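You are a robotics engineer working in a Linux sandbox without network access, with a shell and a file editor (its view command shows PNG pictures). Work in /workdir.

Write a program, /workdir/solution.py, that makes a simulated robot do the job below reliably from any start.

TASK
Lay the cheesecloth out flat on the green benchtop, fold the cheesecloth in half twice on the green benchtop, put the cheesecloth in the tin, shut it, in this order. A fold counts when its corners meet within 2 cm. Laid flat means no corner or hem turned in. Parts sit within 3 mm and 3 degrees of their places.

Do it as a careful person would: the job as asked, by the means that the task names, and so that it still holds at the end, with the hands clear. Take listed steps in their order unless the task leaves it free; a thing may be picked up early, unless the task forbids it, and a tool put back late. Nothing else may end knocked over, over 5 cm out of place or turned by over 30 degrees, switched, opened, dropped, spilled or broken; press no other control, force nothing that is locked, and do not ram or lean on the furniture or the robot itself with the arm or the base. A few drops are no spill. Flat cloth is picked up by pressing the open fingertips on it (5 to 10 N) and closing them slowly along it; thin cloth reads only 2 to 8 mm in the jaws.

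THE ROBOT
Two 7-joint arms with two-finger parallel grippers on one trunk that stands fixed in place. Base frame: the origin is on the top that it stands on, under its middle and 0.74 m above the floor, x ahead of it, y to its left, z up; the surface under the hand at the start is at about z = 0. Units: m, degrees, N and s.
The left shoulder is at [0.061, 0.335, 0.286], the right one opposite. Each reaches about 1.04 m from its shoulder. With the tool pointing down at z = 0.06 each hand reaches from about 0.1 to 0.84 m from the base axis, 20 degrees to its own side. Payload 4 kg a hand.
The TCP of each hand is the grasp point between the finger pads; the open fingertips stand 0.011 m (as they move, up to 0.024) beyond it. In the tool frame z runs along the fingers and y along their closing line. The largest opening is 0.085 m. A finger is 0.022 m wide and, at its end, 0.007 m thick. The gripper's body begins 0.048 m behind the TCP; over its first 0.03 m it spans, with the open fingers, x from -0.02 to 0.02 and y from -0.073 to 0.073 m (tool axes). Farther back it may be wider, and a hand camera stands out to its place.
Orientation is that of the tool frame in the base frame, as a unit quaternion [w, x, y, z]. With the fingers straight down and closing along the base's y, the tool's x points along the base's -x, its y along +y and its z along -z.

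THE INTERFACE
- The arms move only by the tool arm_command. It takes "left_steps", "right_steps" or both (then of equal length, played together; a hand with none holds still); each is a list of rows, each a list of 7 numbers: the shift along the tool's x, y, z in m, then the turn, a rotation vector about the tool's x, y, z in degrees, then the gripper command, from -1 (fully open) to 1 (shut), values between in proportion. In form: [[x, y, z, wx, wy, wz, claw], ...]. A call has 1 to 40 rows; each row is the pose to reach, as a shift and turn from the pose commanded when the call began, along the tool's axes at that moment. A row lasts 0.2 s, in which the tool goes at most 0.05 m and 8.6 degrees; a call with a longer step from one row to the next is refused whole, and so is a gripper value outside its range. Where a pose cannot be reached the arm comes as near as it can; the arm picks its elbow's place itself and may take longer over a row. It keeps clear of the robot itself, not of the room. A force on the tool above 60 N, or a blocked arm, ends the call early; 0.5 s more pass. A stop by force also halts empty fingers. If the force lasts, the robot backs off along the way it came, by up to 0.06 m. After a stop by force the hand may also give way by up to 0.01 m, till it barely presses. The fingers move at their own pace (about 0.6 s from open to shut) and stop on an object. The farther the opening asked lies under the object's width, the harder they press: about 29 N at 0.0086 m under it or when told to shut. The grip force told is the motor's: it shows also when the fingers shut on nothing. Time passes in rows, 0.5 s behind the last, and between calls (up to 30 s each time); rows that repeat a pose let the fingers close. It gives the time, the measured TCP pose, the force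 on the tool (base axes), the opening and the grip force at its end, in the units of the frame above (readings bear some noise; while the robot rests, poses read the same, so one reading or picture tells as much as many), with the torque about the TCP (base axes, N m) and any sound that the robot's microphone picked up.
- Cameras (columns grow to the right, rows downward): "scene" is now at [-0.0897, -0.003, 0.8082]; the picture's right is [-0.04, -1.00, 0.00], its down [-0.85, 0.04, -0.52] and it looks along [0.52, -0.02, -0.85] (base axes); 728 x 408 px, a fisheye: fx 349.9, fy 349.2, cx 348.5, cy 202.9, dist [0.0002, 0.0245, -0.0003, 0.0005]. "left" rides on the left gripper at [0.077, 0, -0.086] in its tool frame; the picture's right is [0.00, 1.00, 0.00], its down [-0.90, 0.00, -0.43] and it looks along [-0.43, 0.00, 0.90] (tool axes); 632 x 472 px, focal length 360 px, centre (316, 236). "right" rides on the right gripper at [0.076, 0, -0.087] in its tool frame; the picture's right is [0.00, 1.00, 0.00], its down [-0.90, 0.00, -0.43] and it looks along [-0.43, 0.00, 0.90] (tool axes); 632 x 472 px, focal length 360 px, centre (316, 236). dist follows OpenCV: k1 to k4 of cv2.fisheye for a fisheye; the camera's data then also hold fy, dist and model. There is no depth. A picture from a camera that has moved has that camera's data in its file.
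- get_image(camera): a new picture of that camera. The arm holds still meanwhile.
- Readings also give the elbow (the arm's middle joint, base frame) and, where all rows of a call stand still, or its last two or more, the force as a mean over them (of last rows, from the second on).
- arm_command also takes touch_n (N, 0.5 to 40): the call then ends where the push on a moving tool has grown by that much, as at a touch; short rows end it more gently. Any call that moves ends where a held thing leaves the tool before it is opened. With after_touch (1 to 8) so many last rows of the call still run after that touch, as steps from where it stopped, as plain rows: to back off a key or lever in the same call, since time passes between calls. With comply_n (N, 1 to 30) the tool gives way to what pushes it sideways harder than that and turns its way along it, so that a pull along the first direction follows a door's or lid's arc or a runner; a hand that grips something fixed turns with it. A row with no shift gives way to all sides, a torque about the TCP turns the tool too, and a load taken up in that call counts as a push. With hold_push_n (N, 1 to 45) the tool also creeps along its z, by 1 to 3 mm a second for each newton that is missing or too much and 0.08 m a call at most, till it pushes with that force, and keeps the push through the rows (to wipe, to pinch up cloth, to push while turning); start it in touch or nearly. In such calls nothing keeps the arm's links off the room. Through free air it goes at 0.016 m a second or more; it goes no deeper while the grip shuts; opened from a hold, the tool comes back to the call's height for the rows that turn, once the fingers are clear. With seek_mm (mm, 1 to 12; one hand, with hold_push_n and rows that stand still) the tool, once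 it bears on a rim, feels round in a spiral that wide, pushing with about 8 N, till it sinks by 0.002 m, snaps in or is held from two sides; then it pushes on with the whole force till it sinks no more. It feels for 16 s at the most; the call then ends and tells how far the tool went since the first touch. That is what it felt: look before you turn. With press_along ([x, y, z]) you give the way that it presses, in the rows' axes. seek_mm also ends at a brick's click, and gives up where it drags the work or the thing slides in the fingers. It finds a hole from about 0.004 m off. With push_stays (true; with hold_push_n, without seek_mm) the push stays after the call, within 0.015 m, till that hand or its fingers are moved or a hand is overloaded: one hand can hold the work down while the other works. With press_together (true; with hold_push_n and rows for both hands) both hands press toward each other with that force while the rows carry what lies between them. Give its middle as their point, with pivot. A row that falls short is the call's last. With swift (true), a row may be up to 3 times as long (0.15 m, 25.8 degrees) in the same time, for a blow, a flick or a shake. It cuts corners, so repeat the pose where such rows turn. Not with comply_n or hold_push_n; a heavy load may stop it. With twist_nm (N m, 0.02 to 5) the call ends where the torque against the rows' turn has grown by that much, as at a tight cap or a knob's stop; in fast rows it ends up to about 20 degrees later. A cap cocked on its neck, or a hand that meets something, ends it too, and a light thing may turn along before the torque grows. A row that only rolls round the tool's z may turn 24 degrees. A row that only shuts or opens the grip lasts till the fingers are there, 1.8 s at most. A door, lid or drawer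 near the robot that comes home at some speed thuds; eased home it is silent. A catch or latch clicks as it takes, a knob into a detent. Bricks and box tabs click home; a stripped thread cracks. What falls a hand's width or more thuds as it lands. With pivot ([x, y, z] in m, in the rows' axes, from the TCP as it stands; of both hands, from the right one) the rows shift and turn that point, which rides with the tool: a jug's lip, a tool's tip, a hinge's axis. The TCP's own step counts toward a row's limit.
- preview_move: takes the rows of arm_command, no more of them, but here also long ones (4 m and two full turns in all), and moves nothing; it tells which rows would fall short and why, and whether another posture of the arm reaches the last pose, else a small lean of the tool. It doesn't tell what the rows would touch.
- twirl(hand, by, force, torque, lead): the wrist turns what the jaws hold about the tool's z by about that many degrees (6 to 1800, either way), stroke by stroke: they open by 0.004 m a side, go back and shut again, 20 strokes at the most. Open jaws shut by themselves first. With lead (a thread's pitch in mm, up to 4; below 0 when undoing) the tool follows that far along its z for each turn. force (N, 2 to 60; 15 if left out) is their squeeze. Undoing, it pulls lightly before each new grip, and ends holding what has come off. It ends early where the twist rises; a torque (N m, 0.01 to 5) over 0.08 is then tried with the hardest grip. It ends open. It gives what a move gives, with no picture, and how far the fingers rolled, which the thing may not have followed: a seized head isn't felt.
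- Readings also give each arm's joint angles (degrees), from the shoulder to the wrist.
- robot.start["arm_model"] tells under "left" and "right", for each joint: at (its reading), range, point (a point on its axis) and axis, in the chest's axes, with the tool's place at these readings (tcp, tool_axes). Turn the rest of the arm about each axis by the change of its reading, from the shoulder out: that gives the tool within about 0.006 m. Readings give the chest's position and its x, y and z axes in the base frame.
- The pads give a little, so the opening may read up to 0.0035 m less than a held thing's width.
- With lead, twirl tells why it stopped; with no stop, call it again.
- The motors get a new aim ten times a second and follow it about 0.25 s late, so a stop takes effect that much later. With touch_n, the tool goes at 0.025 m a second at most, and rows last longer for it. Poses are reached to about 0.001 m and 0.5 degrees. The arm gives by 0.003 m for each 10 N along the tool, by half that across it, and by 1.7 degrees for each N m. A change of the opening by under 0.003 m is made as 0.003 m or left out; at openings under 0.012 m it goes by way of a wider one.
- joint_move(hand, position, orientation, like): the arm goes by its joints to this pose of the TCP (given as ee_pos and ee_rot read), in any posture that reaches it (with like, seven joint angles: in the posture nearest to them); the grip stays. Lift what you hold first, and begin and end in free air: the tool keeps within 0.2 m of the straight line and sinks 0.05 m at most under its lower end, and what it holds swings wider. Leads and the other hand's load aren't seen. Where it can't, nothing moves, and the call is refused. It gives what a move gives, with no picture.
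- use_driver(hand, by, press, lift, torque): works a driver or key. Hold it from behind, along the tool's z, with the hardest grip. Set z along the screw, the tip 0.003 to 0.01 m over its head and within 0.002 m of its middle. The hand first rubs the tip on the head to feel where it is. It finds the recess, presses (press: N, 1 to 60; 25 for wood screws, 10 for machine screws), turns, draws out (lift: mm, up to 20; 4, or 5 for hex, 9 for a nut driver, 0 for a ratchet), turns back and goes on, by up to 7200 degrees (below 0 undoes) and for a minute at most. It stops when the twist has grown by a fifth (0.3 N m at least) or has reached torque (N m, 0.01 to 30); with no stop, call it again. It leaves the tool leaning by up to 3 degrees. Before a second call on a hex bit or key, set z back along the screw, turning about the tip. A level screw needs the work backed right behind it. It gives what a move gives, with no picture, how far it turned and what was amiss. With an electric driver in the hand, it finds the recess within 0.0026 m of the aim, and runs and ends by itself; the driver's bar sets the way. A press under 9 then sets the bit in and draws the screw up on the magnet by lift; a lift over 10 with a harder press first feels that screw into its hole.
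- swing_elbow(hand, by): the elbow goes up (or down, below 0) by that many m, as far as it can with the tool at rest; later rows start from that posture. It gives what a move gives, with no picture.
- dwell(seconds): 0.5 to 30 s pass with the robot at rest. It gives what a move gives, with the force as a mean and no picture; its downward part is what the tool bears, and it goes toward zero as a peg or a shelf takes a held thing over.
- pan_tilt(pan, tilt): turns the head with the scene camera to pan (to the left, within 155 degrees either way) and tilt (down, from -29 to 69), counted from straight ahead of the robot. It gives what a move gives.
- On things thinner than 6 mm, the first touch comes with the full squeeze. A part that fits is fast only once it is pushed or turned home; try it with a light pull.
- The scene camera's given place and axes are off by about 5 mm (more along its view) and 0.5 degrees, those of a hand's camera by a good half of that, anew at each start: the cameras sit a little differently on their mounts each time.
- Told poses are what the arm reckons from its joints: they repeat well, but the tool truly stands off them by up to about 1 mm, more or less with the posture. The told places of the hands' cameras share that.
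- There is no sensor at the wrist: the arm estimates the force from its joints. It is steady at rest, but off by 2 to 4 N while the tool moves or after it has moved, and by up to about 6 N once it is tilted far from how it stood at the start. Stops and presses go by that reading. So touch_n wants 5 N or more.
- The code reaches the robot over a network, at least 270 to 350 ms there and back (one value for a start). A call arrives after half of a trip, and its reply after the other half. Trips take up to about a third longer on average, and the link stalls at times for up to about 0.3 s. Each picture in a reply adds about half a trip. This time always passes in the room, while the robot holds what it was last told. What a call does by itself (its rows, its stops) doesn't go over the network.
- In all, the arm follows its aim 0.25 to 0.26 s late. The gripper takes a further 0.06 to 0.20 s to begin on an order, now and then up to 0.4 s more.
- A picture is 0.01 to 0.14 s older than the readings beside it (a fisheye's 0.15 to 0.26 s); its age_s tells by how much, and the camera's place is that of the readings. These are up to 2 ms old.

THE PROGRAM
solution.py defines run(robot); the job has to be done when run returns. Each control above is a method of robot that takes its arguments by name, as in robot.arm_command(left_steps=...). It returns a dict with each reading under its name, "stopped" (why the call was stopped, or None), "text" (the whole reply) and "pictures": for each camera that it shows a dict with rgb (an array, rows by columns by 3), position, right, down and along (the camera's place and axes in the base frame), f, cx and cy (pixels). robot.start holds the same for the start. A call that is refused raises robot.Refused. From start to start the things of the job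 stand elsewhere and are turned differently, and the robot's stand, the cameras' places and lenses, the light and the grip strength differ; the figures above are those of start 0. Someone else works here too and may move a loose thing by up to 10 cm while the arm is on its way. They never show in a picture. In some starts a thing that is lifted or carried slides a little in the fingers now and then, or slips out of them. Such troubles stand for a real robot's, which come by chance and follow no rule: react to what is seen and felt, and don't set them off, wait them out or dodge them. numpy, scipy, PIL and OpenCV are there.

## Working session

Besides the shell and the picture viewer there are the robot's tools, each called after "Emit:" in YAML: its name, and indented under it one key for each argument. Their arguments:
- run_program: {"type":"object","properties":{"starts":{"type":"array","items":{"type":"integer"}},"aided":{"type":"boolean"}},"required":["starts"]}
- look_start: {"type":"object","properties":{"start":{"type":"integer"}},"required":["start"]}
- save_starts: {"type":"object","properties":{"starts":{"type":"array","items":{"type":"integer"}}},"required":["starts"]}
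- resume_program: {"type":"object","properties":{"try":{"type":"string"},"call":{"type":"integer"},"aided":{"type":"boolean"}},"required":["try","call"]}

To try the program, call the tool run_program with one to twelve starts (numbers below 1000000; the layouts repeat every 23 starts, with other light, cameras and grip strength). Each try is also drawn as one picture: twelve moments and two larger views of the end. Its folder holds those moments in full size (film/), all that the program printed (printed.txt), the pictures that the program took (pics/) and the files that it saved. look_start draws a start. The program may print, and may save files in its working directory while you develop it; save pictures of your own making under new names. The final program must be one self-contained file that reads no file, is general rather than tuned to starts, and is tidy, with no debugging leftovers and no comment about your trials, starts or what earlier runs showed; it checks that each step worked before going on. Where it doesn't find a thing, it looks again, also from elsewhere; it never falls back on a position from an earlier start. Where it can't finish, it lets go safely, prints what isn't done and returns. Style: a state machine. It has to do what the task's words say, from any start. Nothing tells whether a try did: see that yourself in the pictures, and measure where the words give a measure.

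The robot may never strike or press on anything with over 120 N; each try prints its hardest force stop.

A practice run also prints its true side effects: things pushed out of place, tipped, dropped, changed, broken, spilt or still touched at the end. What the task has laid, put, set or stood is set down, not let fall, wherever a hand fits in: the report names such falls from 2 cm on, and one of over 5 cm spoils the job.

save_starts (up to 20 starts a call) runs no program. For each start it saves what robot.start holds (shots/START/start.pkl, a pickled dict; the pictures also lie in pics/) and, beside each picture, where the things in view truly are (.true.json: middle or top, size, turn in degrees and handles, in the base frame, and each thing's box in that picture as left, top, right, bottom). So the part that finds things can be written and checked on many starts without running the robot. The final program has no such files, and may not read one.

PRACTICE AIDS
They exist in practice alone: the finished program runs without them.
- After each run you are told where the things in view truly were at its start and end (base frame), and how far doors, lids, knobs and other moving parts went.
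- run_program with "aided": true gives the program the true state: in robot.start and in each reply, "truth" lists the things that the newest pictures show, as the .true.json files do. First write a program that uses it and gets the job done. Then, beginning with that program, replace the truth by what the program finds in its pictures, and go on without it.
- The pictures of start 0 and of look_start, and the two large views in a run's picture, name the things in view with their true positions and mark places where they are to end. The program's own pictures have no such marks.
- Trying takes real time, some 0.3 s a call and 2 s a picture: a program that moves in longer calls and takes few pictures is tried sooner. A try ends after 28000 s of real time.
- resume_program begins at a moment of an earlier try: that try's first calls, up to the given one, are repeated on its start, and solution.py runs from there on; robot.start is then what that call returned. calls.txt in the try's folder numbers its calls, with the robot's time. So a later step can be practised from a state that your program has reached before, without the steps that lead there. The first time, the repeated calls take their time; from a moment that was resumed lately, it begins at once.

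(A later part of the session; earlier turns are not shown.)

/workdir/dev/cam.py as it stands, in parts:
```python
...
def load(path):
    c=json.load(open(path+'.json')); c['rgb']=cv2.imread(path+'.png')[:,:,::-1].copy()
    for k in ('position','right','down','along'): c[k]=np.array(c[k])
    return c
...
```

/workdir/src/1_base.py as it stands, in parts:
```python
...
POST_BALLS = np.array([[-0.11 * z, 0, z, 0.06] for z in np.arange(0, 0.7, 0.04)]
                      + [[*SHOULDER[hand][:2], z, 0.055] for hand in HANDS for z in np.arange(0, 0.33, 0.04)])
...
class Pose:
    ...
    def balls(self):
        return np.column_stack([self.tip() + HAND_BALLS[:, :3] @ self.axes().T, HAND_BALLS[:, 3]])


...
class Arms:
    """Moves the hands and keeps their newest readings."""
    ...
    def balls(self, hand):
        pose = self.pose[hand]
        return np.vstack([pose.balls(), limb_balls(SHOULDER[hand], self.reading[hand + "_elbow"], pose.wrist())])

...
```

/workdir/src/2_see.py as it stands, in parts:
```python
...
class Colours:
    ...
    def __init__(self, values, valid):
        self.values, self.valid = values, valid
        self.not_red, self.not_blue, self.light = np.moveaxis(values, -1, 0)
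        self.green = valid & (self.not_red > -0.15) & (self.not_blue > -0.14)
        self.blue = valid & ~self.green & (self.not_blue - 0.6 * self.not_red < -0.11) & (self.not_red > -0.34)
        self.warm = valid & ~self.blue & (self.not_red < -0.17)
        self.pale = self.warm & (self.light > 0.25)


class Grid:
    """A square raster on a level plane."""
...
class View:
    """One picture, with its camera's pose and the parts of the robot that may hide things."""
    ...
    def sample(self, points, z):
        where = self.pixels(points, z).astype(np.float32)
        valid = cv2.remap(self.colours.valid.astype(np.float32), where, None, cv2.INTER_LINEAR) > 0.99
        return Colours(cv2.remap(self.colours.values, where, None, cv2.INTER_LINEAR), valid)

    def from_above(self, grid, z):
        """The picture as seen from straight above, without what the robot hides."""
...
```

```bash
cd /workdir; cat dev/ylib.py; cat dev/e15.py
```

```text
import time, pickle, json, os
from dataclasses import dataclass, replace
import numpy as np, cv2
from scipy.spatial.transform import Rotation as Rot
H = ('left', 'right')
SH = {'left': np.array([0.06, 0.33]), 'right': np.array([0.06, -0.33])}
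TIP = 0.024
def unit(v): v = np.asarray(v, float); return v / (np.linalg.norm(v) + 1e-12)
def heading(v): return float(np.degrees(np.arctan2(v[1], v[0])))
def direction(a): return np.array([np.cos(np.radians(a)), np.sin(np.radians(a))])
def claw(w): return float(np.clip(1 - 2 * w / 0.085, -1, 1))
@dataclass
class Pose:
    xy: np.ndarray
    z: float
    yaw: float
    gap: float
    lean: tuple = (0., 0.)
    def axes(s):
        return (Rot.from_rotvec([-s.lean[1], s.lean[0], 0], degrees=True) * Rot.from_euler('z', s.yaw, degrees=True)).as_matrix() @ np.diag([-1., 1, -1])
    def tcp(s): return np.array([*s.xy, s.z]) - TIP * s.axes()[:, 2]
    def but(s, **k): return replace(s, **k)
    def mix(s, o, t):
        f = lambda a, b: np.asarray(a, float) * (1 - t) + np.asarray(b, float) * t
        return Pose(f(s.xy, o.xy), float(f(s.z, o.z)), float(f(s.yaw, o.yaw)), float(f(s.gap, o.gap)), f(s.lean, o.lean))
def easy_yaw(h, xy, yaw, period=180):
    mid = heading(np.asarray(xy) - SH[h]) - 180
    return yaw + period * round((mid - yaw) / period)
def claim(name):
    for i in range(1000):
        try: os.mkdir('/tmp/claim_%s_%d' % (name, i)); return i
        except FileExistsError: pass
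class X:
    def __init__(s, robot):
        s.r = robot; s.last = robot.start; s.t0 = time.time(); s.f = open('log.txt', 'w'); s.at = {}
        for h in H:
            R = s.R(h); p = s.pos(h) + TIP * R[:, 2]
            yaw = heading([R[1, 1], -R[0, 1]])
            q7 = s.last[h + '_joint angles'][6] * (1 if h == 'right' else -1)
            yaw += 360 * round((q7 + heading(p[:2] - SH[h]) - 180 - yaw) / 360)
            o = s.last[h + '_opening']
            s.at[h] = Pose(p[:2], p[2], yaw, 0. if o < 0.012 else min(o, 0.085))
    def pos(s, h): return np.array(s.last[h + '_ee_pos'])
    def R(s, h):
        q = s.last[h + '_ee_rot']; return Rot.from_quat([q[1], q[2], q[3], q[0]]).as_matrix()
    def say(s, *a): print(*a, file=s.f, flush=True)
    def log(s, tag):
        l = s.last
        s.say('%-8s t=%.1f' % (tag, l['t']), l['stopped'] or '', *[(h[0], np.round(s.pos(h) + TIP * s.R(h)[:, 2], 3).tolist(), l[h + '_force'], l[h + '_opening'], round(l[h + '_joint angles'][6])) for h in H])
    def play(s, paths, tag='', **kw):
        n = max(len(p) for p in paths.values())
        for i0 in range(0, n, 40):
            a = {}
            for h, p in paths.items():
                p = (p + [p[-1]] * (n - len(p)))[i0:i0 + 40]
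                P, R = s.pos(h), s.R(h)
                if kw.get('hold_push_n') and kw.get('still', True):
                    a[h + '_steps'] = [[0.] * 6 + [claw(q.gap)] for q in p]
                else:
                    a[h + '_steps'] = [[*map(float, R.T @ (q.tcp() - P)), *map(float, Rot.from_matrix(R.T @ q.axes()).as_rotvec(degrees=True)), claw(q.gap)] for q in p]
                s.at[h] = p[-1]
            s.last = s.r.arm_command(**a, **{k: v for k, v in kw.items() if k != 'still'})
            if s.last['stopped']: break
        for h in paths:
            p = s.pos(h) + TIP * s.R(h)[:, 2]
            if np.linalg.norm(p - [*s.at[h].xy, s.at[h].z]) > 0.008 and not kw.get('hold_push_n'): s.say('  SHORT', h, tag, p.round(3), s.at[h], s.last['text'][:0])
            if np.linalg.norm(p - [*s.at[h].xy, s.at[h].z]) > 0.004 or kw.get('hold_push_n'): s.at[h] = s.at[h].but(xy=p[:2], z=p[2])
            if Rot.from_matrix(s.R(h).T @ s.at[h].axes()).magnitude() > 0.025:
                R = s.R(h); up = -R[:, 2]; lean = unit(up[:2]) * np.degrees(np.arccos(min(1, up[2])))
                R0 = Rot.from_rotvec([lean[1], -lean[0], 0], degrees=True).as_matrix() @ R
                yaw = heading([R0[1, 1], -R0[0, 1]]); q7 = s.last[h + '_joint angles'][6] * (1 if h == 'right' else -1)
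                yaw += 360 * round((q7 + heading(p[:2] - SH[h]) - 180 - yaw) / 360)
                s.at[h] = s.at[h].but(yaw=yaw, lean=lean)
        if tag: s.log(tag)
        return s.last
    def go(s, *legs, tag='', **kw):
        """legs: dicts hand->Pose, optional step / rows"""
        hs = [h for h in H if any(h in l for l in legs)]
        cur = dict(s.at); paths = {h: [] for h in hs}
        for l in legs:
            n = l.get('rows', 1)
            for h in hs:
                if h in l:
                    a, b = cur[h], l[h]
                    n = max(n, np.linalg.norm(a.tcp() - b.tcp()) / l.get('step', 0.04), (abs(a.yaw - b.yaw) + np.linalg.norm(np.subtract(a.lean, b.lean))) / 7.5)
            n = int(np.ceil(n))
            for h in hs:
                b = l.get(h, cur[h]); paths[h] += [cur[h].mix(b, k / n) for k in range(1, n + 1)]; cur[h] = b
        return s.play(paths, tag, **kw)
    def all(s, hs=H, **k): return {h: s.at[h].but(**k) for h in hs}
    def pic(s, cam):
        s.lastpic = s.r.get_image(camera=cam); return s.lastpic['pictures'][cam]
    def truth(s, name, r=None):
        return [a for a in (r or s.last)['truth'] if a['name'] == name][0]
    def corners(s, r=None): return np.array(s.truth('cheesecloth', r)['own_corners'])
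def pinch(x, g, push=7, zs=0.07, n=4):
    x.go({h: p.but(z=max(zs, 0.0)) for h, p in g.items()}, {**{h: p.but(z=0.004) for h, p in g.items()}, 'step': 0.02})
    x.play({h: [x.at[h]] * 4 for h in g}, 'press', hold_push_n=push)
    x.play({h: [x.at[h].but(gap=g[h].gap * (1 - k / n)) for k in range(1, n + 1)] + [x.at[h].but(gap=0.)] for h in g}, 'pinch', hold_push_n=push)
def stretch(x, start, limit=0.36):
    mid = (x.at['left'].xy + x.at['right'].xy) / 2; v = unit(x.at['left'].xy - x.at['right'].xy)
    d = start
    while True:
        x.go({'left': x.at['left'].but(xy=mid + v * d / 2), 'right': x.at['right'].but(xy=mid - v * d / 2)})
        T = (np.array(x.last['right_force'][:2]) - x.last['left_force'][:2]) @ v / 2
        x.say('   stretch %.3f T %.1f' % (d, T))
        if T > 3 or d > limit: return d - T / 600
        d += 0.012
def lay(x, d, y0, xe=0.585):
    def both(X, Z, **k): return {'left': x.at['left'].but(xy=np.array([X, y0 + d / 2]), z=Z), 'right': x.at['right'].but(xy=np.array([X, y0 - d / 2]), z=Z), **k}
    x.go(both(xe - 0.40, 0.37), both(xe - 0.40, 0.37, rows=2), both(xe - 0.34, 0.31, step=0.025), both(xe - 0.21, 0.14, step=0.025), both(xe - 0.09, 0.04, step=0.025), both(xe - 0.02, 0.01, step=0.02), both(xe, 0.005, step=0.01), tag='lay')
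def rough_flatten(x):
    y0 = 0.0
    def g(h, k, r=None):
        c = x.corners(r); m = np.array(x.truth('cheesecloth', r)['centre'])
        p = c[k, :2] + 0.015 * unit(m[:2] - c[k, :2]); return Pose(p, 0.1, easy_yaw(h, p, 180. if h == 'left' else 200.), 0.04)
    x.go({'left': Pose(np.array([0.4, 0.28]), 0.2, -200, 0.04), 'right': g('right', 3).but(z=0.15)})
    pinch(x, {'right': g('right', 3)})
    x.go({'right': x.at['right'].but(xy=np.array([0.45, y0 - 0.16]), z=0.05)})
    x.pic('scene')
    pinch(x, {'left': g('left', 2, x.lastpic)})
    x.go({'left': x.at['left'].but(xy=np.array([0.45, y0 + 0.08]), z=0.08)}, {'left': x.at['left'].but(xy=np.array([0.3, y0 + 0.12]), z=0.39), 'right': x.at['right'].but(xy=np.array([0.3, y0 - 0.12]), z=0.39)}, tag='up')
    d = stretch(x, 0.26)
    lay(x, d, y0)
    x.go({**x.all(gap=0.03), 'rows': 2}, {h: x.at[h].but(xy=x.at[h].xy + [0.03, 0], gap=0.03) for h in H}, {h: x.at[h].but(xy=x.at[h].xy + [0.03, 0], gap=0.03, z=0.08) for h in H})
    return y0
def survey(x, y0):
    x.go({'right': Pose(np.array([0.45, y0]), 0.40, -180, 0.085), 'left': Pose(np.array([0.4, 0.4]), 0.25, -180, 0.04)})
    x.pic('right'); return x.corners(x.lastpic)
def run(robot):
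    x = X(robot)
    try: main(x)
    except Exception:
        import traceback; x.say('CRASH', traceback.format_exc())
def corner_pose(h, c, i, j, k, th, w0, a, b, ref=(0, 0)):
    e1 = unit(c[j, :2] - c[i, :2]); e2 = np.array([-e1[1], e1[0]]); e2 = e2 * np.sign(e2 @ (c[k, :2] - c[i, :2]))
    p = c[i, :2] + a * e1 + b * e2
    cl = np.cos(np.radians(th)) * e1 + np.sin(np.radians(th)) * e2
    return Pose(p, 0.1, easy_yaw(h, p + ref, heading(cl) + 90), w0), e1, e2
def leaned(h, g, rmin=0.258):
    ax = direction(g.yaw)
    for a in sorted(np.arange(-24, 25, 2.), key=abs):
        if np.linalg.norm(g.xy + ax * 0.33 * np.sin(np.radians(a)) - SH[h]) >= rmin: return g.but(lean=ax * a)
    return g
def pinch2(x, g, push=8, zs=0.05, n=3):
    x.go({h: p.but(z=zs) for h, p in g.items()}, {**{h: p.but(z=0.008) for h, p in g.items()}, 'step': 0.02})
    x.play({h: [x.at[h]] * 4 for h in g}, '', hold_push_n=push)
    x.play({h: [x.at[h].but(gap=g[h].gap * (1 - k / n)) for k in range(1, n + 1)] for h in g}, 'pinch', hold_push_n=push)
def top(x, xy, z=0.36):
    x.go(x.all(z=0.12), {'right': Pose(np.array(xy) + [0.02, 0], z, -180, 0.085), 'left': Pose(np.array([0.4, 0.42]), 0.25, -180, 0.04)})
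    x.pic('right'); t = x.truth('cheesecloth', x.lastpic); x.say('TOP', {k: v for k, v in t.items() if k not in ('name', 'box')}); return x.corners(x.lastpic)
def fold1(x, c, B=0.028, m=0.004, a=0.013, hgt=0.11, back=0.0, sweep=0.035, pics=False):
    o = np.argsort(c[:, 0]); near = sorted(o[:2], key=lambda i: -c[i, 1]); far = sorted(o[2:], key=lambda i: -c[i, 1]); g = {}; T = {}; U = {}
    w0 = B + m
    for n, h in enumerate(H):
        g[h], e1, e2 = corner_pose(h, c, near[n], near[1 - n], far[n], 90, w0, a, w0 / 2 - m, (0.15, 0)); g[h] = leaned(h, g[h])
        f1 = unit(c[far[1 - n], :2] - c[far[n], :2]); U[h] = unit(c[far[n], :2] - c[near[n], :2])
        T[h] = c[far[n], :2] + a * f1 - (B + back) * U[h]
    x.go(x.all(z=0.15), {h: g[h].but(z=0.12) for h in H})
    pinch2(x, g)
    S = dict(x.at)
    def at(s, z, **k): return {**{h: S[h].but(xy=S[h].xy + s * (T[h] - S[h].xy), z=z, lean=np.array(S[h].lean) * max(0, 1 - 2 * s)) for h in H}, **k}
    x.go(at(0.03, 0.02, step=0.01), at(0.2, hgt * 0.7, step=0.02), at(0.5, hgt, step=0.02), at(0.8, hgt * 0.6, step=0.02), at(0.97, 0.02, step=0.02), at(1, 0.006, step=0.007), tag='fold')
    x.say('   c', x.corners().tolist())
    if pics: x.pic('left')
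    x.go({**x.all(gap=0.03), 'rows': 2}); x.say('   c', x.corners().tolist())
    if pics: x.pic('left')
    if sweep: x.go({**{h: x.at[h].but(xy=T[h] + U[h] * sweep, z=0.006) for h in H}, 'step': 0.008}); x.say('   c', x.corners().tolist())
    if pics: x.pic('left')
    x.go(x.all(z=0.05))
    if pics: x.pic('left')
    c = x.corners(); x.say('FOLD1', [(c[near[n]] - c[far[n]]).round(3).tolist() for n in range(2)])
    return near, far
def spread(c): return round(max(np.linalg.norm(a - b) for a in c for b in c), 4)
def fold2(x, K0, F0, K1, F1, two, B=0.032, m=0.005, hgt=0.10, back=0.0, frac=0.5, pics=False, iron=True):
    w0 = B + m; u = unit((K1 + F1 - K0 - F0)); e = unit(F0 - K0); n = np.array([-e[1], e[0]]); n *= np.sign(n @ u); g = {}; T = {}
    W = np.linalg.norm(F0 - K0)
    hs = [('right', 0.013), ('left', W - 0.016)] if two else [('right', W * frac)]
    for h, a in hs:
        p = K0 + a * e + (w0 / 2 - m) * n; T[h] = K1 + a * unit(F1 - K1) - (B + back) * u
        g[h] = Pose(p, 0.1, easy_yaw(h, (p + T[h]) / 2, heading(e if h == 'right' else -e), 360 if two else 180), w0, (-e if h == 'right' else e) * (10 if two else 0))
    x.go(x.all(z=0.2), {h: g[h].but(z=0.12) for h in g})
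    pinch2(x, g)
    x.go({**{h: x.at[h].but(z=0.015, xy=x.at[h].xy + 0.005 * u) for h in g}, 'step': 0.008})
    S = dict(x.at)
    def at(s, z, **k): return {**{h: S[h].but(xy=S[h].xy + s * (T[h] - S[h].xy), z=z) for h in g}, **k}
    x.go(at(0.2, hgt * 0.7, step=0.02), at(0.5, hgt, step=0.02), at(0.8, hgt * 0.6, step=0.02), at(0.97, 0.025, step=0.02), at(1, 0.010, step=0.007), tag='fold')
    x.say('   c', x.corners().tolist())
    if pics: x.pic('right')
    x.go({**x.all(g, gap=0.03), 'rows': 2}); x.say('   c', x.corners().tolist())
    if pics: x.pic('right')
    x.go({**{h: x.at[h].but(xy=T[h] + u * (B + 0.012), z=0.011) for h in g}, 'step': 0.008}); x.say('   c', x.corners().tolist())
    if iron: x.go({**x.all(g, z=0.002), 'step': 0.004}, {**x.all(g, z=0.002), 'rows': 2}, tag='iron')
    if pics: x.pic('right')
    x.go(x.all(g, z=0.05))
    if pics: x.pic('right')
    c = x.corners(); x.say('FOLD2', spread(c), c.tolist())
def plough(x, g, inward, s=1.0, push=8, zs=0.04, n=4):
    x.go({h: p.but(z=zs) for h, p in g.items()}, {**{h: p.but(z=0.008) for h, p in g.items()}, 'step': 0.02})
    x.play({h: [x.at[h]] * 4 for h in g}, 'press', hold_push_n=push)
    a = {}
    for h in g:
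        d = x.R(h).T @ np.array([*inward[h], 0.]) * s * g[h].gap / 2
        a[h + '_steps'] = [[*map(float, d * min(1, k / n)), 0., 0., 0., claw(g[h].gap * max(0, 1 - k / n))] for k in range(1, n + 2)]
    x.last = x.r.arm_command(**a, hold_push_n=push)
    for h in g:
        p = x.pos(h) + TIP * x.R(h)[:, 2]; x.at[h] = x.at[h].but(xy=p[:2], z=p[2], gap=0.)
    x.log('plough')
def foldC(x, h, K0, F0, K1, F1, frac=0.42, w0=0.04, m=0.006, tilt=3, hgt=0.10, zrel=0.010, lean=0, step=0.02, taut=False):
    B = w0 - m; u = unit((K1 + F1 - K0 - F0)); e = unit(F0 - K0); n = np.array([-e[1], e[0]]); n *= np.sign(n @ u)
    a = np.linalg.norm(F0 - K0) * frac
    p = K0 + a * e + (w0 / 2 - m) * n; T = K1 + a * unit(F1 - K1) - B * u
    g = {h: Pose(p, 0.1, easy_yaw(h, (p + T) / 2, heading(e)), w0, -n * tilt)}
    x.go({h: g[h].but(z=0.08)}); plough(x, g, {h: n}, 1, 14); p = x.at[h].xy
    x.go({h: x.at[h].but(z=0.02, xy=p + 0.005 * u), 'step': 0.008})
    S = x.at[h]
    def at(s, z, **k): return {h: S.but(xy=S.xy + s * (T - S.xy), z=z, lean=np.array(S.lean) * (1 - s) + u * lean * min(1, s * 1.6)), **k}
    if taut: x.go(*[at((1 - np.cos(t)) / 2, 0.135 * np.sin(t) + zrel, step=step) for t in np.radians([25, 50, 75, 100, 125, 150, 170, 180])], tag='fold')
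    else: x.go(at(0.2, hgt * 0.7, step=step), at(0.5, hgt, step=step), at(0.8, hgt * 0.6, step=step), at(0.97, zrel + 0.015, step=step), at(1, zrel, step=0.007), tag='fold')
    x.say('   c', x.corners()[[0, 3]].tolist()); x.pic(h)
    x.go({**x.all(g, gap=0.03), 'rows': 2}); x.say('   c', x.corners()[[0, 3]].tolist())
    x.go({h: x.at[h].but(xy=T + u * (B + 0.012), z=0.012 + lean * 0.0003), 'step': 0.008}); x.say('   c', x.corners()[[0, 3]].tolist())
    x.go(x.all(g, z=0.05)); x.say('FOLD2', spread(x.corners()), x.corners().tolist())
def pat(x, h, p, z0=0., gap=0.0, hold=2):
    P = x.at[h].but(xy=p, gap=gap, lean=(0, 0))
    x.go({h: P.but(z=0.05)}, {h: P.but(z=0.02 + z0), 'step': 0.015}, {h: P.but(z=z0), 'step': 0.007}, {h: P.but(z=z0), 'rows': hold})
    x.go({h: P.but(z=0.05), 'step': 0.02}); x.say('PAT', spread(x.corners()), x.corners().tolist())
def main(x):
    v = claim('e15'); kw = [dict(lean=32), dict(frac=0.2), dict(frac=0.6), dict(taut=True), dict(hgt=0.05), dict(step=0.048, taut=True), dict(zrel=0.045), dict(frac=0.2, lean=32)][v]; x.say('variant', kw)
    x.go({'right': x.at['right'].but(z=0.15), 'left': Pose(np.array([0.4, 0.42]), 0.25, -180, 0.04)})
    K0 = np.array([0.592, -0.196]); K1 = np.array([0.594, 0.151]); F0 = np.array([0.421, -0.201]); F1 = np.array([0.419, 0.158])
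    foldC(x, 'right', K0, F0, K1, F1, **kw)
    pat(x, 'right', K1 - 0.013, z0=-0.004 if v == 0 else 0., hold=25 if v == 0 else 2)
    x.go({'right': Pose(np.array([0.5, 0.06]), 0.15, -180, 0.085)}); x.pic('right')
```

```bash
cd /workdir; cat > dev/t2.py <<'EOF'
import sys, pickle, json, time
exec(open('/workdir/src/1_base.py').read()+open('/workdir/src/2_see.py').read())
class R: pass
ims=[]
for i in list(range(26))+[46]:
    r=R(); r.start=pickle.load(open(f'/workdir/shots/{i}/start.pkl','rb')); A=Arms(r); t0=time.time()
    t={a['name']:a for a in json.load(open(f'/workdir/shots/{i}/pics/000_scene.true.json'))['things']}
    v=View(r.start['pictures']['scene'],None,np.vstack([POST_BALLS,A.balls('left'),A.balls('right')]),False)
    def col(c,z,rr=0.07):
        pts=Grid(np.array(c[:2]),rr,0.004).points
        s=v.sample(pts,z)
        return np.round(np.median(s.values.reshape(-1,3),axis=0),2).tolist()
    print(i,np.round(v.bench_colour,2),'lid',col(t['blue tin lid']['centre'],0.011),'tin',col(t['tin']['centre'],0.004),'cloth',col(t['cheesecloth']['centre'],0.02,0.04))
    c=v.colours
    lab=np.zeros(c.green.shape+(3,),np.uint8); lab[c.green]=(0,150,0); lab[c.blue]=(255,80,0); lab[c.warm]=(60,60,120); lab[c.pale]=(220,220,255)
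    if i<8: ims.append(np.hstack([r.start['pictures']['scene']['rgb'][...,::-1],lab]))
ims=[cv2.resize(x,(900,252)) for x in ims]
cv2.imwrite('/tmp/m.png',np.hstack([np.vstack(ims[:4]),np.vstack(ims[4:])]))
EOF
python3 dev/t2.py
```

```text
0 [0.02 0.38 4.78] lid [-0.09000000357627869, -0.4699999988079071, -0.47999998927116394] tin [-0.17000000178813934, -0.10999999940395355, 0.7699999809265137] cloth [-0.3199999928474426, -0.07000000029802322, 0.44999998807907104]
1 [0.3  0.15 4.51] lid [-0.15000000596046448, -0.4000000059604645, -0.25999999046325684] tin [-0.3100000023841858, -0.10000000149011612, 0.8799999952316284] cloth [-0.3499999940395355, -0.07000000029802322, 0.5699999928474426]
2 [0.27 0.21 4.56] lid [-0.1599999964237213, -0.38999998569488525, -0.1899999976158142] tin [-0.28999999165534973, -0.12999999523162842, 0.9100000262260437] cloth [-0.3499999940395355, -0.07999999821186066, 0.44999998807907104]
3 [0.29 0.19 4.37] lid [-0.18000000715255737, -0.3700000047683716, -0.20000000298023224] tin [-0.30000001192092896, -0.10000000149011612, 0.9399999976158142] cloth [-0.3499999940395355, -0.07000000029802322, 0.5699999928474426]
4 [0.25 0.18 4.75] lid [-0.07999999821186066, -0.4699999988079071, -0.46000000834465027] tin [-0.25, -0.14000000059604645, 0.800000011920929] cloth [-0.3199999928474426, -0.07000000029802322, 0.5600000023841858]
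5 [0.28 0.19 4.55] lid [-0.09000000357627869, -0.47999998927116394, -0.4699999988079071] tin [-0.30000001192092896, -0.10999999940395355, 0.8899999856948853] cloth [-0.3400000035762787, -0.07999999821186066, 0.5899999737739563]
6 [0.26 0.23 4.55] lid [-0.10999999940395355, -0.4399999976158142, -0.36000001430511475] tin [-0.28999999165534973, -0.10999999940395355, 0.9800000190734863] cloth [-0.33000001311302185, -0.07000000029802322, 0.6100000143051147]
7 [0.22 0.3  4.53] lid [-0.09000000357627869, -0.4699999988079071, -0.49000000953674316] tin [-0.28999999165534973, -0.10999999940395355, 0.8999999761581421] cloth [-0.3499999940395355, -0.09000000357627869, 0.5699999928474426]
8 [0.28 0.23 4.53] lid [-0.20999999344348907, -0.33000001311302185, -0.05000000074505806] tin [-0.28999999165534973, -0.10000000149011612, 0.9700000286102295] cloth [-0.3499999940395355, -0.07000000029802322, 0.550000011920929]
9 [0.24 0.25 4.72] lid [-0.11999999731779099, -0.4399999976158142, -0.3199999928474426] tin [-0.25, -0.14000000059604645, 0.8299999833106995] cloth [-0.3199999928474426, -0.07999999821186066, 0.6499999761581421]
10 [0.21 0.21 4.46] lid [-0.20000000298023224, -0.3199999928474426, -0.10000000149011612] tin [-0.28999999165534973, -0.10000000149011612, 0.9700000286102295] cloth [-0.36000001430511475, -0.07000000029802322, 0.3700000047683716]
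11 [0.28 0.21 4.39] lid [-0.09000000357627869, -0.46000000834465027, -0.38999998569488525] tin [-0.30000001192092896, -0.10000000149011612, 0.9399999976158142] cloth [-0.3499999940395355, -0.07000000029802322, 0.49000000953674316]
12 [0.26 0.13 4.52] lid [-0.10000000149011612, -0.46000000834465027, -0.44999998807907104] tin [-0.28999999165534973, -0.09000000357627869, 0.8999999761581421] cloth [-0.3400000035762787, -0.07000000029802322, 0.5]
13 [0.26 0.2  4.52] lid [-0.05999999865889549, -0.5, -0.6200000047683716] tin [-0.28999999165534973, -0.12999999523162842, 0.9399999976158142] cloth [-0.3499999940395355, -0.07999999821186066, 0.47999998927116394]
14 [0.17 0.29 4.78] lid [-0.07999999821186066, -0.49000000953674316, -0.5400000214576721] tin [-0.23999999463558197, -0.14000000059604645, 0.7799999713897705] cloth [-0.33000001311302185, -0.07999999821186066, 0.5099999904632568]
15 [0.27 0.18 4.41] lid [-0.10999999940395355, -0.4399999976158142, -0.3700000047683716] tin [-0.28999999165534973, -0.09000000357627869, 0.9300000071525574] cloth [-0.3400000035762787, -0.07000000029802322, 0.5600000023841858]
16 [0.25 0.21 4.7 ] lid [-0.07000000029802322, -0.49000000953674316, -0.550000011920929] tin [-0.25999999046325684, -0.1599999964237213, 0.7900000214576721] cloth [-0.33000001311302185, -0.07999999821186066, 0.5299999713897705]
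17 [0.27 0.21 4.33] lid [-0.07000000029802322, -0.49000000953674316, -0.4399999976158142] tin [-0.30000001192092896, -0.10000000149011612, 0.8999999761581421] cloth [-0.3400000035762787, -0.07000000029802322, 0.6800000071525574]
18 [0.31 0.16 4.7 ] lid [-0.07000000029802322, -0.47999998927116394, -0.4000000059604645] tin [-0.3100000023841858, -0.15000000596046448, 0.8500000238418579] cloth [-0.3400000035762787, -0.07999999821186066, 0.6600000262260437]
19 [0.22 0.24 4.76] lid [-0.11999999731779099, -0.4300000071525574, -0.3499999940395355] tin [-0.23999999463558197, -0.18000000715255737, 0.7900000214576721] cloth [-0.3199999928474426, -0.07999999821186066, 0.5899999737739563]
20 [0.32 0.19 4.57] lid [-0.10000000149011612, -0.44999998807907104, -0.41999998688697815] tin [-0.30000001192092896, -0.10999999940395355, 0.9200000166893005] cloth [-0.3400000035762787, -0.07000000029802322, 0.550000011920929]
21 [0.26 0.21 4.32] lid [-0.05000000074505806, -0.5099999904632568, -0.5600000023841858] tin [-0.30000001192092896, -0.10000000149011612, 0.8700000047683716] cloth [-0.36000001430511475, -0.07999999821186066, 0.5199999809265137]
22 [0.25 0.25 4.43] lid [-0.10999999940395355, -0.44999998807907104, -0.3799999952316284] tin [-0.28999999165534973, -0.10999999940395355, 0.9700000286102295] cloth [-0.3400000035762787, -0.07000000029802322, 0.5899999737739563]
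23 [0.28 0.17 4.74] lid [-0.05999999865889549, -0.49000000953674316, -0.5899999737739563] tin [-0.2800000011920929, -0.14000000059604645, 0.800000011920929] cloth [-0.3400000035762787, -0.07000000029802322, 0.47999998927116394]
24 [0.25 0.19 4.6 ] lid [-0.1599999964237213, -0.3799999952316284, -0.1899999976158142] tin [-0.28999999165534973, -0.10000000149011612, 0.8399999737739563] cloth [-0.3400000035762787, -0.07999999821186066, 0.5799999833106995]
25 [0.28 0.16 4.5 ] lid [-0.17000000178813934, -0.3700000047683716, -0.20000000298023224] tin [-0.28999999165534973, -0.10999999940395355, 0.9900000095367432] cloth [-0.36000001430511475, -0.07000000029802322, 0.5]
46 [0.25 0.25 4.44] lid [-0.09000000357627869, -0.46000000834465027, -0.46000000834465027] tin [-0.30000001192092896, -0.10000000149011612, 0.9300000071525574] cloth [-0.33000001311302185, -0.05999999865889549, 0.5099999904632568]
```

View /tmp/m.png

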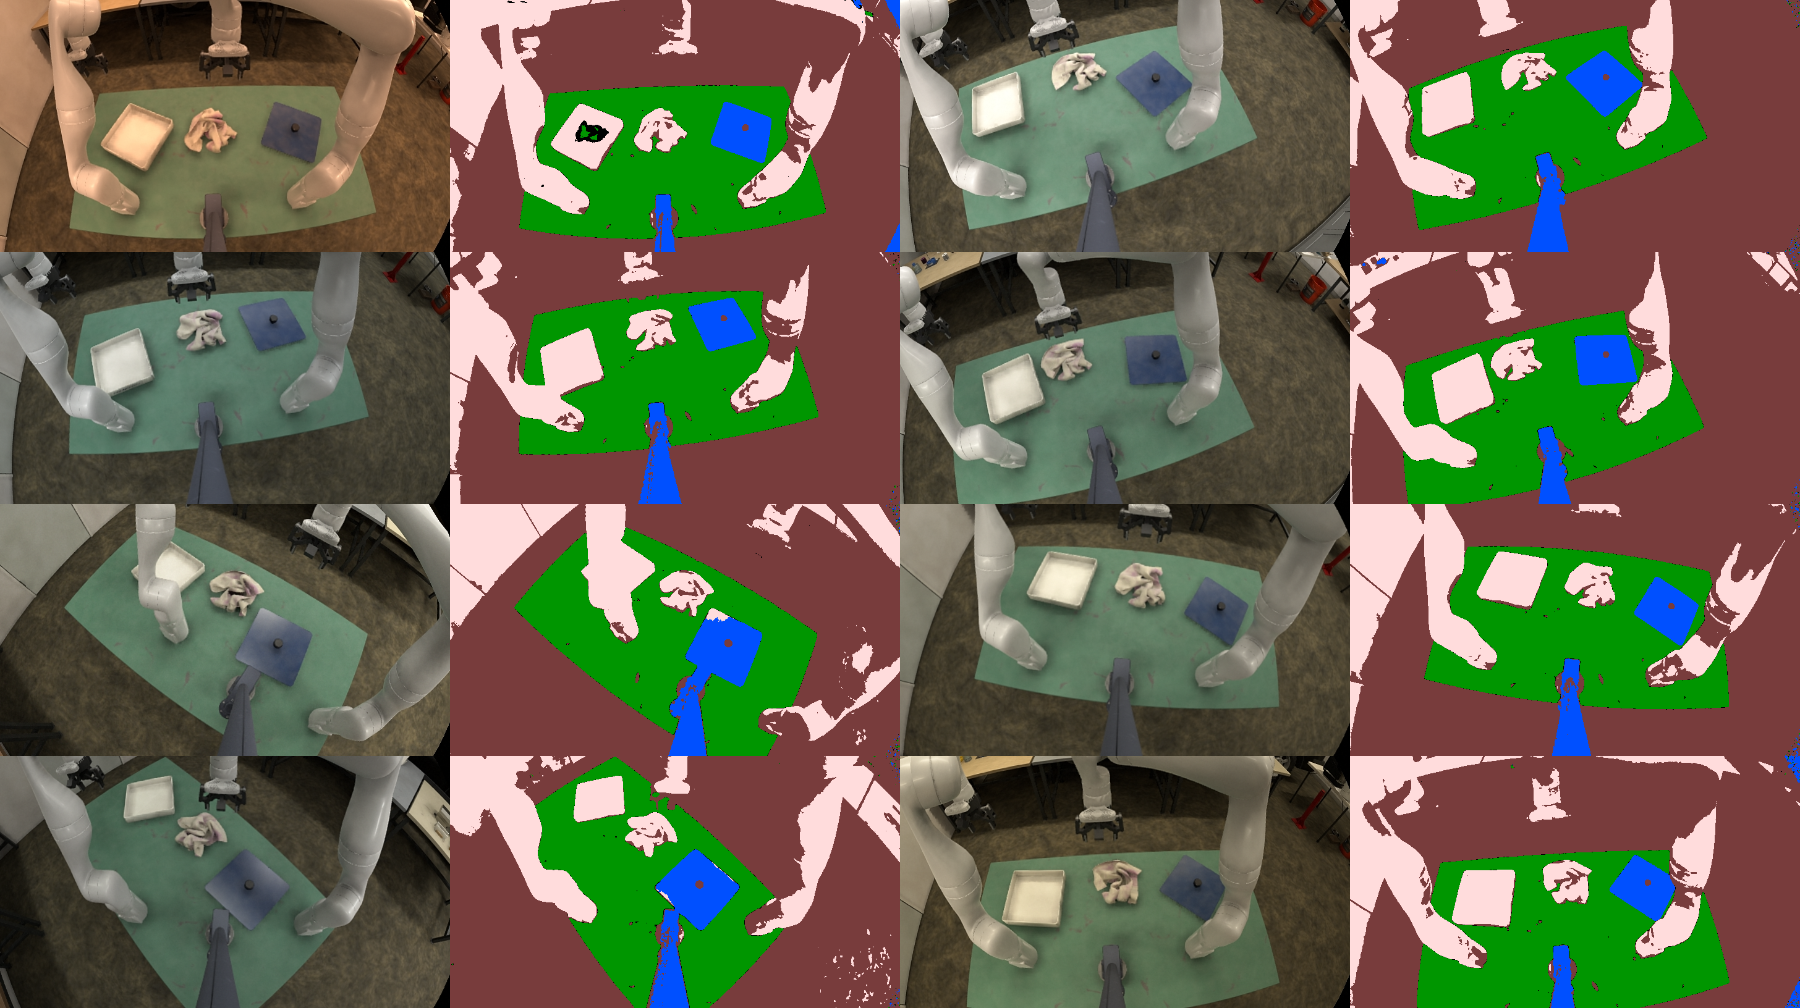

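```bash
cd /workdir; cat > dev/t3.py <<'EOF'
import sys, pickle, json, time
exec(open('/workdir/src/1_base.py').read()+open('/workdir/src/2_see.py').read())
class R: pass
ims=[]
for i in (0,1,4):
    r=R(); r.start=pickle.load(open(f'/workdir/shots/{i}/start.pkl','rb')); A=Arms(r); t0=time.time()
    v=View(r.start['pictures']['scene'],None,np.vstack([POST_BALLS,A.balls('left'),A.balls('right')]),False)
    c=v.from_above(Grid((0.3,0),0.9,0.003),0.0)
    lab=np.zeros(c.green.shape+(3,),np.uint8); lab[c.green]=(0,150,0); lab[c.blue]=(255,80,0); lab[c.warm]=(60,60,120); lab[c.pale]=(220,220,255)
    ims.append(np.rot90(lab[::-1]))
    print(A.balls('right').round(2)[6:], A.pose)
cv2.imwrite('/tmp/m.png',np.hstack(ims))
EOF
python3 dev/t3.py | head -30
```

```text
[[ 0.06 -0.33  0.29  0.05]
 [ 0.07 -0.32  0.33  0.05]
 [ 0.08 -0.32  0.38  0.05]
 [ 0.09 -0.31  0.42  0.05]
 [ 0.1  -0.3   0.47  0.05]
 [ 0.11 -0.3   0.51  0.05]
 [ 0.13 -0.29  0.56  0.05]
 [ 0.14 -0.28  0.6   0.05]
 [ 0.15 -0.28  0.65  0.05]
 [ 0.16 -0.27  0.69  0.05]
 [ 0.16 -0.27  0.69  0.05]
 [ 0.18 -0.25  0.69  0.05]
 [ 0.21 -0.22  0.68  0.05]
 [ 0.23 -0.2   0.67  0.05]
 [ 0.25 -0.17  0.67  0.05]
 [ 0.28 -0.15  0.66  0.05]
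 [ 0.3  -0.12  0.66  0.05]
 [ 0.33 -0.1   0.65  0.05]
 [ 0.35 -0.07  0.65  0.05]
 [ 0.37 -0.05  0.64  0.05]] {'left': Pose(xy=array([0.5291, 0.4719]), z=np.float64(0.22060000000000002), yaw=0.0, gap=0.085, lean=array([-0., -0.])), 'right': Pose(xy=array([ 0.3731, -0.047 ]), z=np.float64(0.30989999999999995), yaw=0.0, gap=0.085, lean=array([-0., -0.]))}
[[ 0.06 -0.33  0.29  0.05]
 [ 0.07 -0.32  0.33  0.05]
 [ 0.09 -0.3   0.37  0.05]
 [ 0.1  -0.29  0.42  0.05]
 [ 0.11 -0.28  0.46  0.05]
 [ 0.12 -0.27  0.5   0.05]
 [ 0.14 -0.25  0.54  0.05]
 [ 0.15 -0.24  0.59  0.05]
 [ 0.16 -0.23  0.63  0.05]
 [ 0.18 -0.22  0.67  0.05]
```

View /tmp/m.png

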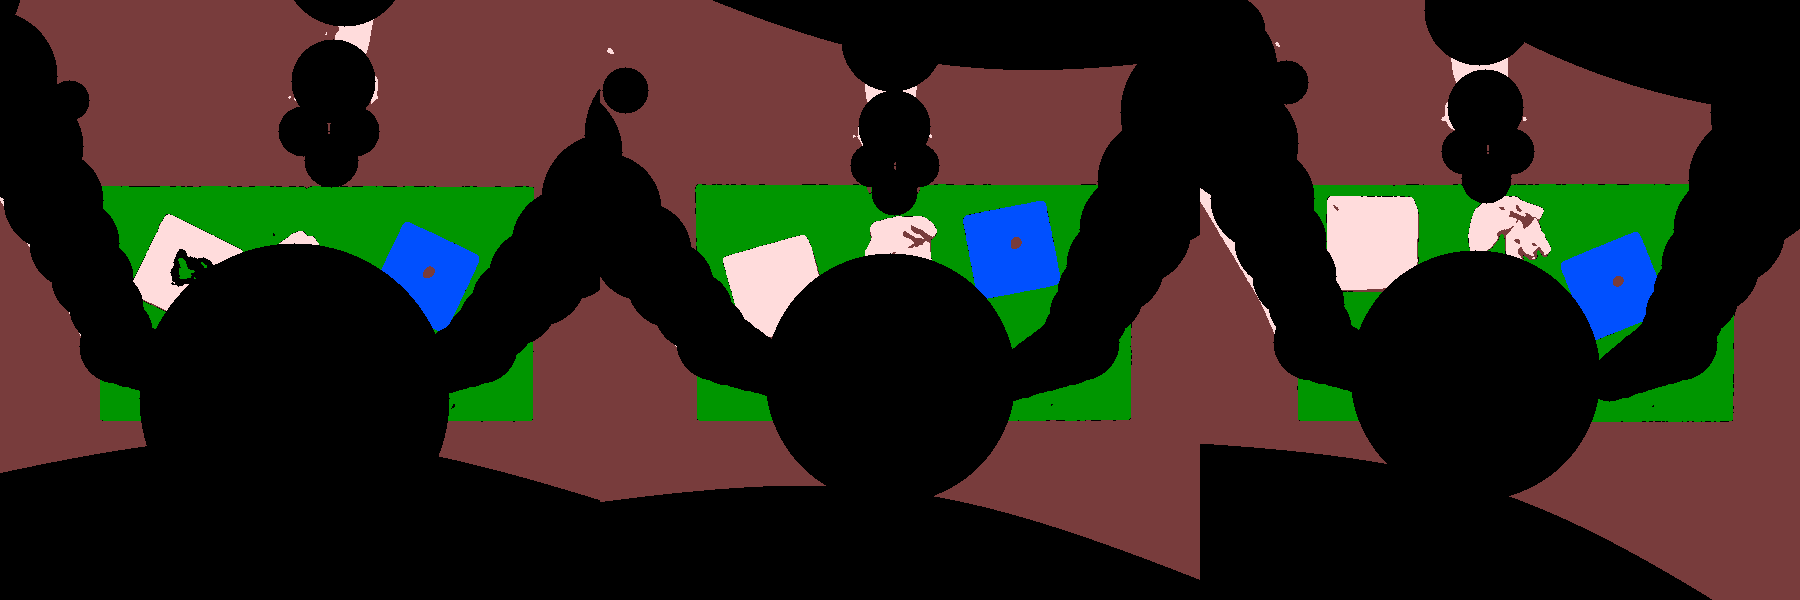

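```bash
cd /workdir; python3 - <<'EOF'
p='src/2_see.py'; s=open(p).read()
s=s.replace("""        self.green = valid & (self.not_red > -0.15) & (self.not_blue > -0.14)
        self.blue = valid & ~self.green & (self.not_blue - 0.6 * self.not_red < -0.11) & (self.not_red > -0.34)
        self.warm = valid & ~self.blue & (self.not_red < -0.17)
""","""        bright = self.light > 0.62
        self.green = valid & ~bright & (self.not_red > -0.15) & (self.not_blue > -0.14)
        self.blue = valid & ~self.green & (self.not_blue - 0.6 * self.not_red < -0.11) & (self.not_red > -0.34)
        self.warm = valid & ~self.blue & (bright | (self.not_red < -0.17))
""")
open(p,'w').write(s)
EOF
sed -i "s/np.vstack(\[POST_BALLS,/np.vstack([POST_BALLS[POST_BALLS[:,2]<0.33],/" dev/t1.py dev/t3.py; python3 dev/t1.py
```

```text
0 [ 0.008 -0.002] [0.7, 1.3] ([15, -2], 1) ([4, -5], 0) [18, 11] 1.7
1 [0.01  0.008] [0.71, 1.31] ([24, 10], 0) ([10, 4], -1) [30, 18] 1.5
2 [-0.008 -0.002] [1.3, 0.7] ([76, -299], 8) ([-10, -4], 0) [-3, 239] 1.5
3 [-0.006 -0.003] [0.7, 1.3] ([15, 2], 1) ([-9, -4], 0) [17, -4] 1.6
4 [0.01  0.002] [0.71, 1.3] ([27, 4], 1) ([8, -2], -2) [26, 23] 1.3
5 [0.004 0.01 ] [0.7, 1.29] ([15, 15], 0) ([5, 11], 2) [17, 21] 1.3
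6 [-0.006  0.004] [0.71, 1.32] ([7, 8], 4) ([-9, -5], 0) [20, 14] 1.3
7 [ 0.015 -0.001] [0.71, 1.31] ([26, 5], -1) ([15, -1], -4) [40, 2] 1.5
8 [-0.001  0.006] [0.7, 1.3] ([19, 18], -3) ([-5, 6], -1) [22, 10] 2.4
9 [-0.006  0.004] [0.69, 1.28] ([4, 1], 1) ([-6, 8], 1) [15, 16] 1.5
10 [0.023 0.001] [0.7, 1.32] ([49, 9], 1) ([12, -6], 2) [27, 4] 1.4
11 [0.009 0.001] [0.71, 1.3] ([29, -1], -1) ([5, -6], 0) [23, 2] 1.6
12 [-0.003 -0.009] [1.31, 0.71] ([6, -1], -1) ([1, -7], 1) [16, 4] 1.4
13 [ 0.002 -0.01 ] [1.3, 0.7] ([12, -13], 4) ([-1, -10], -2) [2, 3] 1.7
14 [0.006 0.014] [1.32, 0.72] ([10, 6], -3) ([6, 6], -1) [22, 30] 1.6
15 [0.018 0.008] [0.66, 1.31] ([9, 22], 1) ([-8, 5], -1) [6, 25] 1.4
16 [-0.002  0.014] [0.69, 1.29] ([5, -6], -1) ([-5, 14], 2) [11, 13] 1.9
17 [0.01  0.008] [0.71, 1.31] ([24, 21], 1) ([11, 2], 2) [31, 29] 1.4
18 [-0.006  0.002] [0.7, 1.3] ([5, -1], -1) ([-10, 3], -1) [17, 6] 1.4
19 [-0.01   0.004] [1.3, 0.7] ([-19, 2], -2) ([-10, 3], -1) [13, 18] 1.6
20 [ 0.002 -0.004] [0.71, 1.31] ([15, 1], 1) ([2, -5], -3) [18, 7] 1.3
21 [-0.004  0.001] [1.31, 0.7] ([5, 10], 0) ([-8, -2], 1) [17, 13] 1.7
22 [ 0.    -0.004] [0.7, 1.29] ([11, -1], 1) ([1, -5], -2) [15, 12] 1.7
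23 [-0.005  0.013] [1.31, 0.71] ([10, 25], 1) ([-1, 10], 0) [6, 24] 1.9
24 [-0.    -0.003] [1.29, 0.7] ([2, -1], -1) ([0, 1], -1) [16, 11] 1.5
25 [0.001 0.009] [0.7, 1.31] ([69, -296], -2) ([-5, 3], 0) [8, 257] 1.6
46 [ 0.003 -0.014] [0.7, 1.3] ([10, -10], 1) ([-1, -13], 0) [11, 2] 2.0
```

```bash
cd /workdir; ls runs | tail -14; for d in runs/03[0-5]*; do echo $d $(ls $d/pics | grep png | tr '\n' ' '); done; cat dev/mont.py; cat runs/026*/calls.txt | tail -5
```

```text
024_start48
024_start71
024_start94
025_start157
026_start157
027_start157
028_start157
029_start157
030_start157
031_start157
032_start157
033_start157
034_start157
035_start157
runs/030_start157 114_right.png 123_right.png 131_right.png
runs/031_start157 114_right.png 123_right.png 131_right.png
runs/032_start157 114_right.png 123_right.png 131_right.png
runs/033_start157 114_right.png 123_right.png 131_right.png
runs/034_start157 114_right.png 123_right.png 131_right.png
runs/035_start157 114_right.png 123_right.png 131_right.png
import sys, cv2, numpy as np, glob
# mont.py cols width files...
cols=int(sys.argv[1]); W=int(sys.argv[2]); fs=sys.argv[3:]
ims=[]
for f in fs:
    im=cv2.imread(f); im=cv2.resize(im,(W,int(im.shape[0]*W/im.shape[1])),interpolation=cv2.INTER_AREA)
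    cv2.putText(im,'/'.join(f.split('/')[-1:])[:-4],(3,14),0,0.45,(0,255,255),1); ims.append(im)
rows=[]
for r in range(0,len(ims),cols):
    g=ims[r:r+cols]; h=max(i.shape[0] for i in g)
    row=np.zeros((h,W*cols,3),np.uint8)
    for k,i in enumerate(g): row[:i.shape[0],k*W:(k+1)*W]=i
    rows.append(row)
cv2.imwrite('/tmp/m.png',np.vstack(rows))
118 268.3 s arm_command
119 271.6 s arm_command
120 273.0 s arm_command
121 275.5 s arm_command
122 275.9 s get_image
```

```bash
cd /workdir; for d in runs/02[4-9]*; do echo $d $(ls $d/pics | grep png | tr '\n' ' '); done; cat dev/e14.py | head -60
```

```text
runs/024_start117 000_left.png 000_right.png 000_scene.png 001_scene.png 006_left.png 008_left.png 012_left.png 014_left.png 017_scene.png 020_left.png 022_left.png 025_left.png
runs/024_start2 000_left.png 000_right.png 000_scene.png 001_scene.png 006_left.png 008_left.png 012_left.png 015_left.png 017_scene.png 019_left.png
runs/024_start25 000_left.png 000_right.png 000_scene.png 001_scene.png 006_left.png 008_left.png 012_left.png 014_left.png 017_scene.png 020_left.png 022_left.png 025_left.png
runs/024_start48 000_left.png 000_right.png 000_scene.png 001_scene.png 006_left.png 008_left.png 012_left.png 015_left.png 017_scene.png 020_left.png 022_left.png 025_left.png
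runs/024_start71 000_left.png 000_right.png 000_scene.png 001_scene.png 006_left.png 008_left.png 012_left.png 015_left.png 017_scene.png 020_left.png 022_left.png 025_left.png
runs/024_start94 000_left.png 000_right.png 000_scene.png 001_scene.png 006_left.png 008_left.png 012_left.png 014_left.png 017_scene.png 020_left.png 022_left.png 025_left.png
runs/025_start157 131_right.png 132_right.png 146_scene.png 148_scene.png 150_left.png 158_left.png
runs/026_start157 132_right.png 133_right.png 144_scene.png 146_scene.png 148_left.png 155_left.png
runs/027_start157 132_right.png 133_right.png 144_scene.png 146_scene.png 148_left.png 156_left.png
runs/028_start157 114_right.png 123_right.png 131_right.png
runs/029_start157 114_right.png 123_right.png 131_right.png
def main(x):
    v = claim('e14'); off, dyaw = [(0, 0), (0.001, 0), (0.002, 0), (0.003, 0), (0.005, 0), (0, 1.5)][v]; h = 'left'
    x.pic('scene'); lid = x.truth('blue tin lid', x.lastpic); tin = x.truth('tin', x.lastpic); x.say(v, off, dyaw, lid, tin)
    L = np.array(lid['centre'][:2]); C = np.array(tin['centre'][:2])
    x.go({'right': Pose(np.array([0.45, -0.45]), 0.25, -180, 0.04), h: x.at[h].but(z=0.25)})
    g = Pose(L, 0.2, easy_yaw(h, L, lid['yaw'], 90), 0.06)
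    x.go({h: g}); x.pic(h)
    x.go({h: g.but(z=0.06, xy=L - 0.17 * direction(g.yaw))}); x.pic(h)
    x.go({h: g.but(z=0.07)}); x.go({h: g.but(z=0.0)}, tag='touch', touch_n=6)
    z = x.at[h].z; x.pic(h)
    x.go({h: g.but(z=z + 0.003)}, {h: g.but(z=z + 0.003, gap=0.), 'rows': 2}, {h: g.but(z=z + 0.003, gap=0.), 'rows': 3}, tag='grip'); x.pic(h)
    x.go({h: x.at[h].but(z=0.13), 'step': 0.02}, tag='up'); x.pic('scene'); x.say(x.truth('blue tin lid', x.lastpic))
    turn = (tin['yaw'] - lid['yaw'] + 45) % 90 - 45 + dyaw
    P = x.at[h].but(xy=C + off * direction(tin['yaw']), yaw=g.yaw + turn)
    x.go({h: P, 'step': 0.025}, {h: P.but(z=z + 0.055)}); x.pic(h); x.say(x.truth('blue tin lid', x.lastpic))
    x.go({h: P.but(z=z + 0.02), 'step': 0.004}, tag='down', touch_n=10); x.pic(h); x.say(x.truth('blue tin lid', x.lastpic), x.last['text'][-300:])
    x.go({h: x.at[h].but(gap=0.06), 'rows': 3}, {h: x.at[h].but(gap=0.06, z=0.25)}); x.pic(h); x.say(x.truth('blue tin lid', x.lastpic), x.truth('tin', x.lastpic))
```

```bash
cd /workdir; python3 dev/mont.py 3 560 runs/025_start157/pics/158_left.png runs/026_start157/pics/155_left.png runs/027_start157/pics/156_left.png runs/025_start157/pics/150_left.png runs/024_start48/pics/{006,015,020,025}_left.png runs/025_start157/pics/132_right.png
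```

```text
(no output)
```

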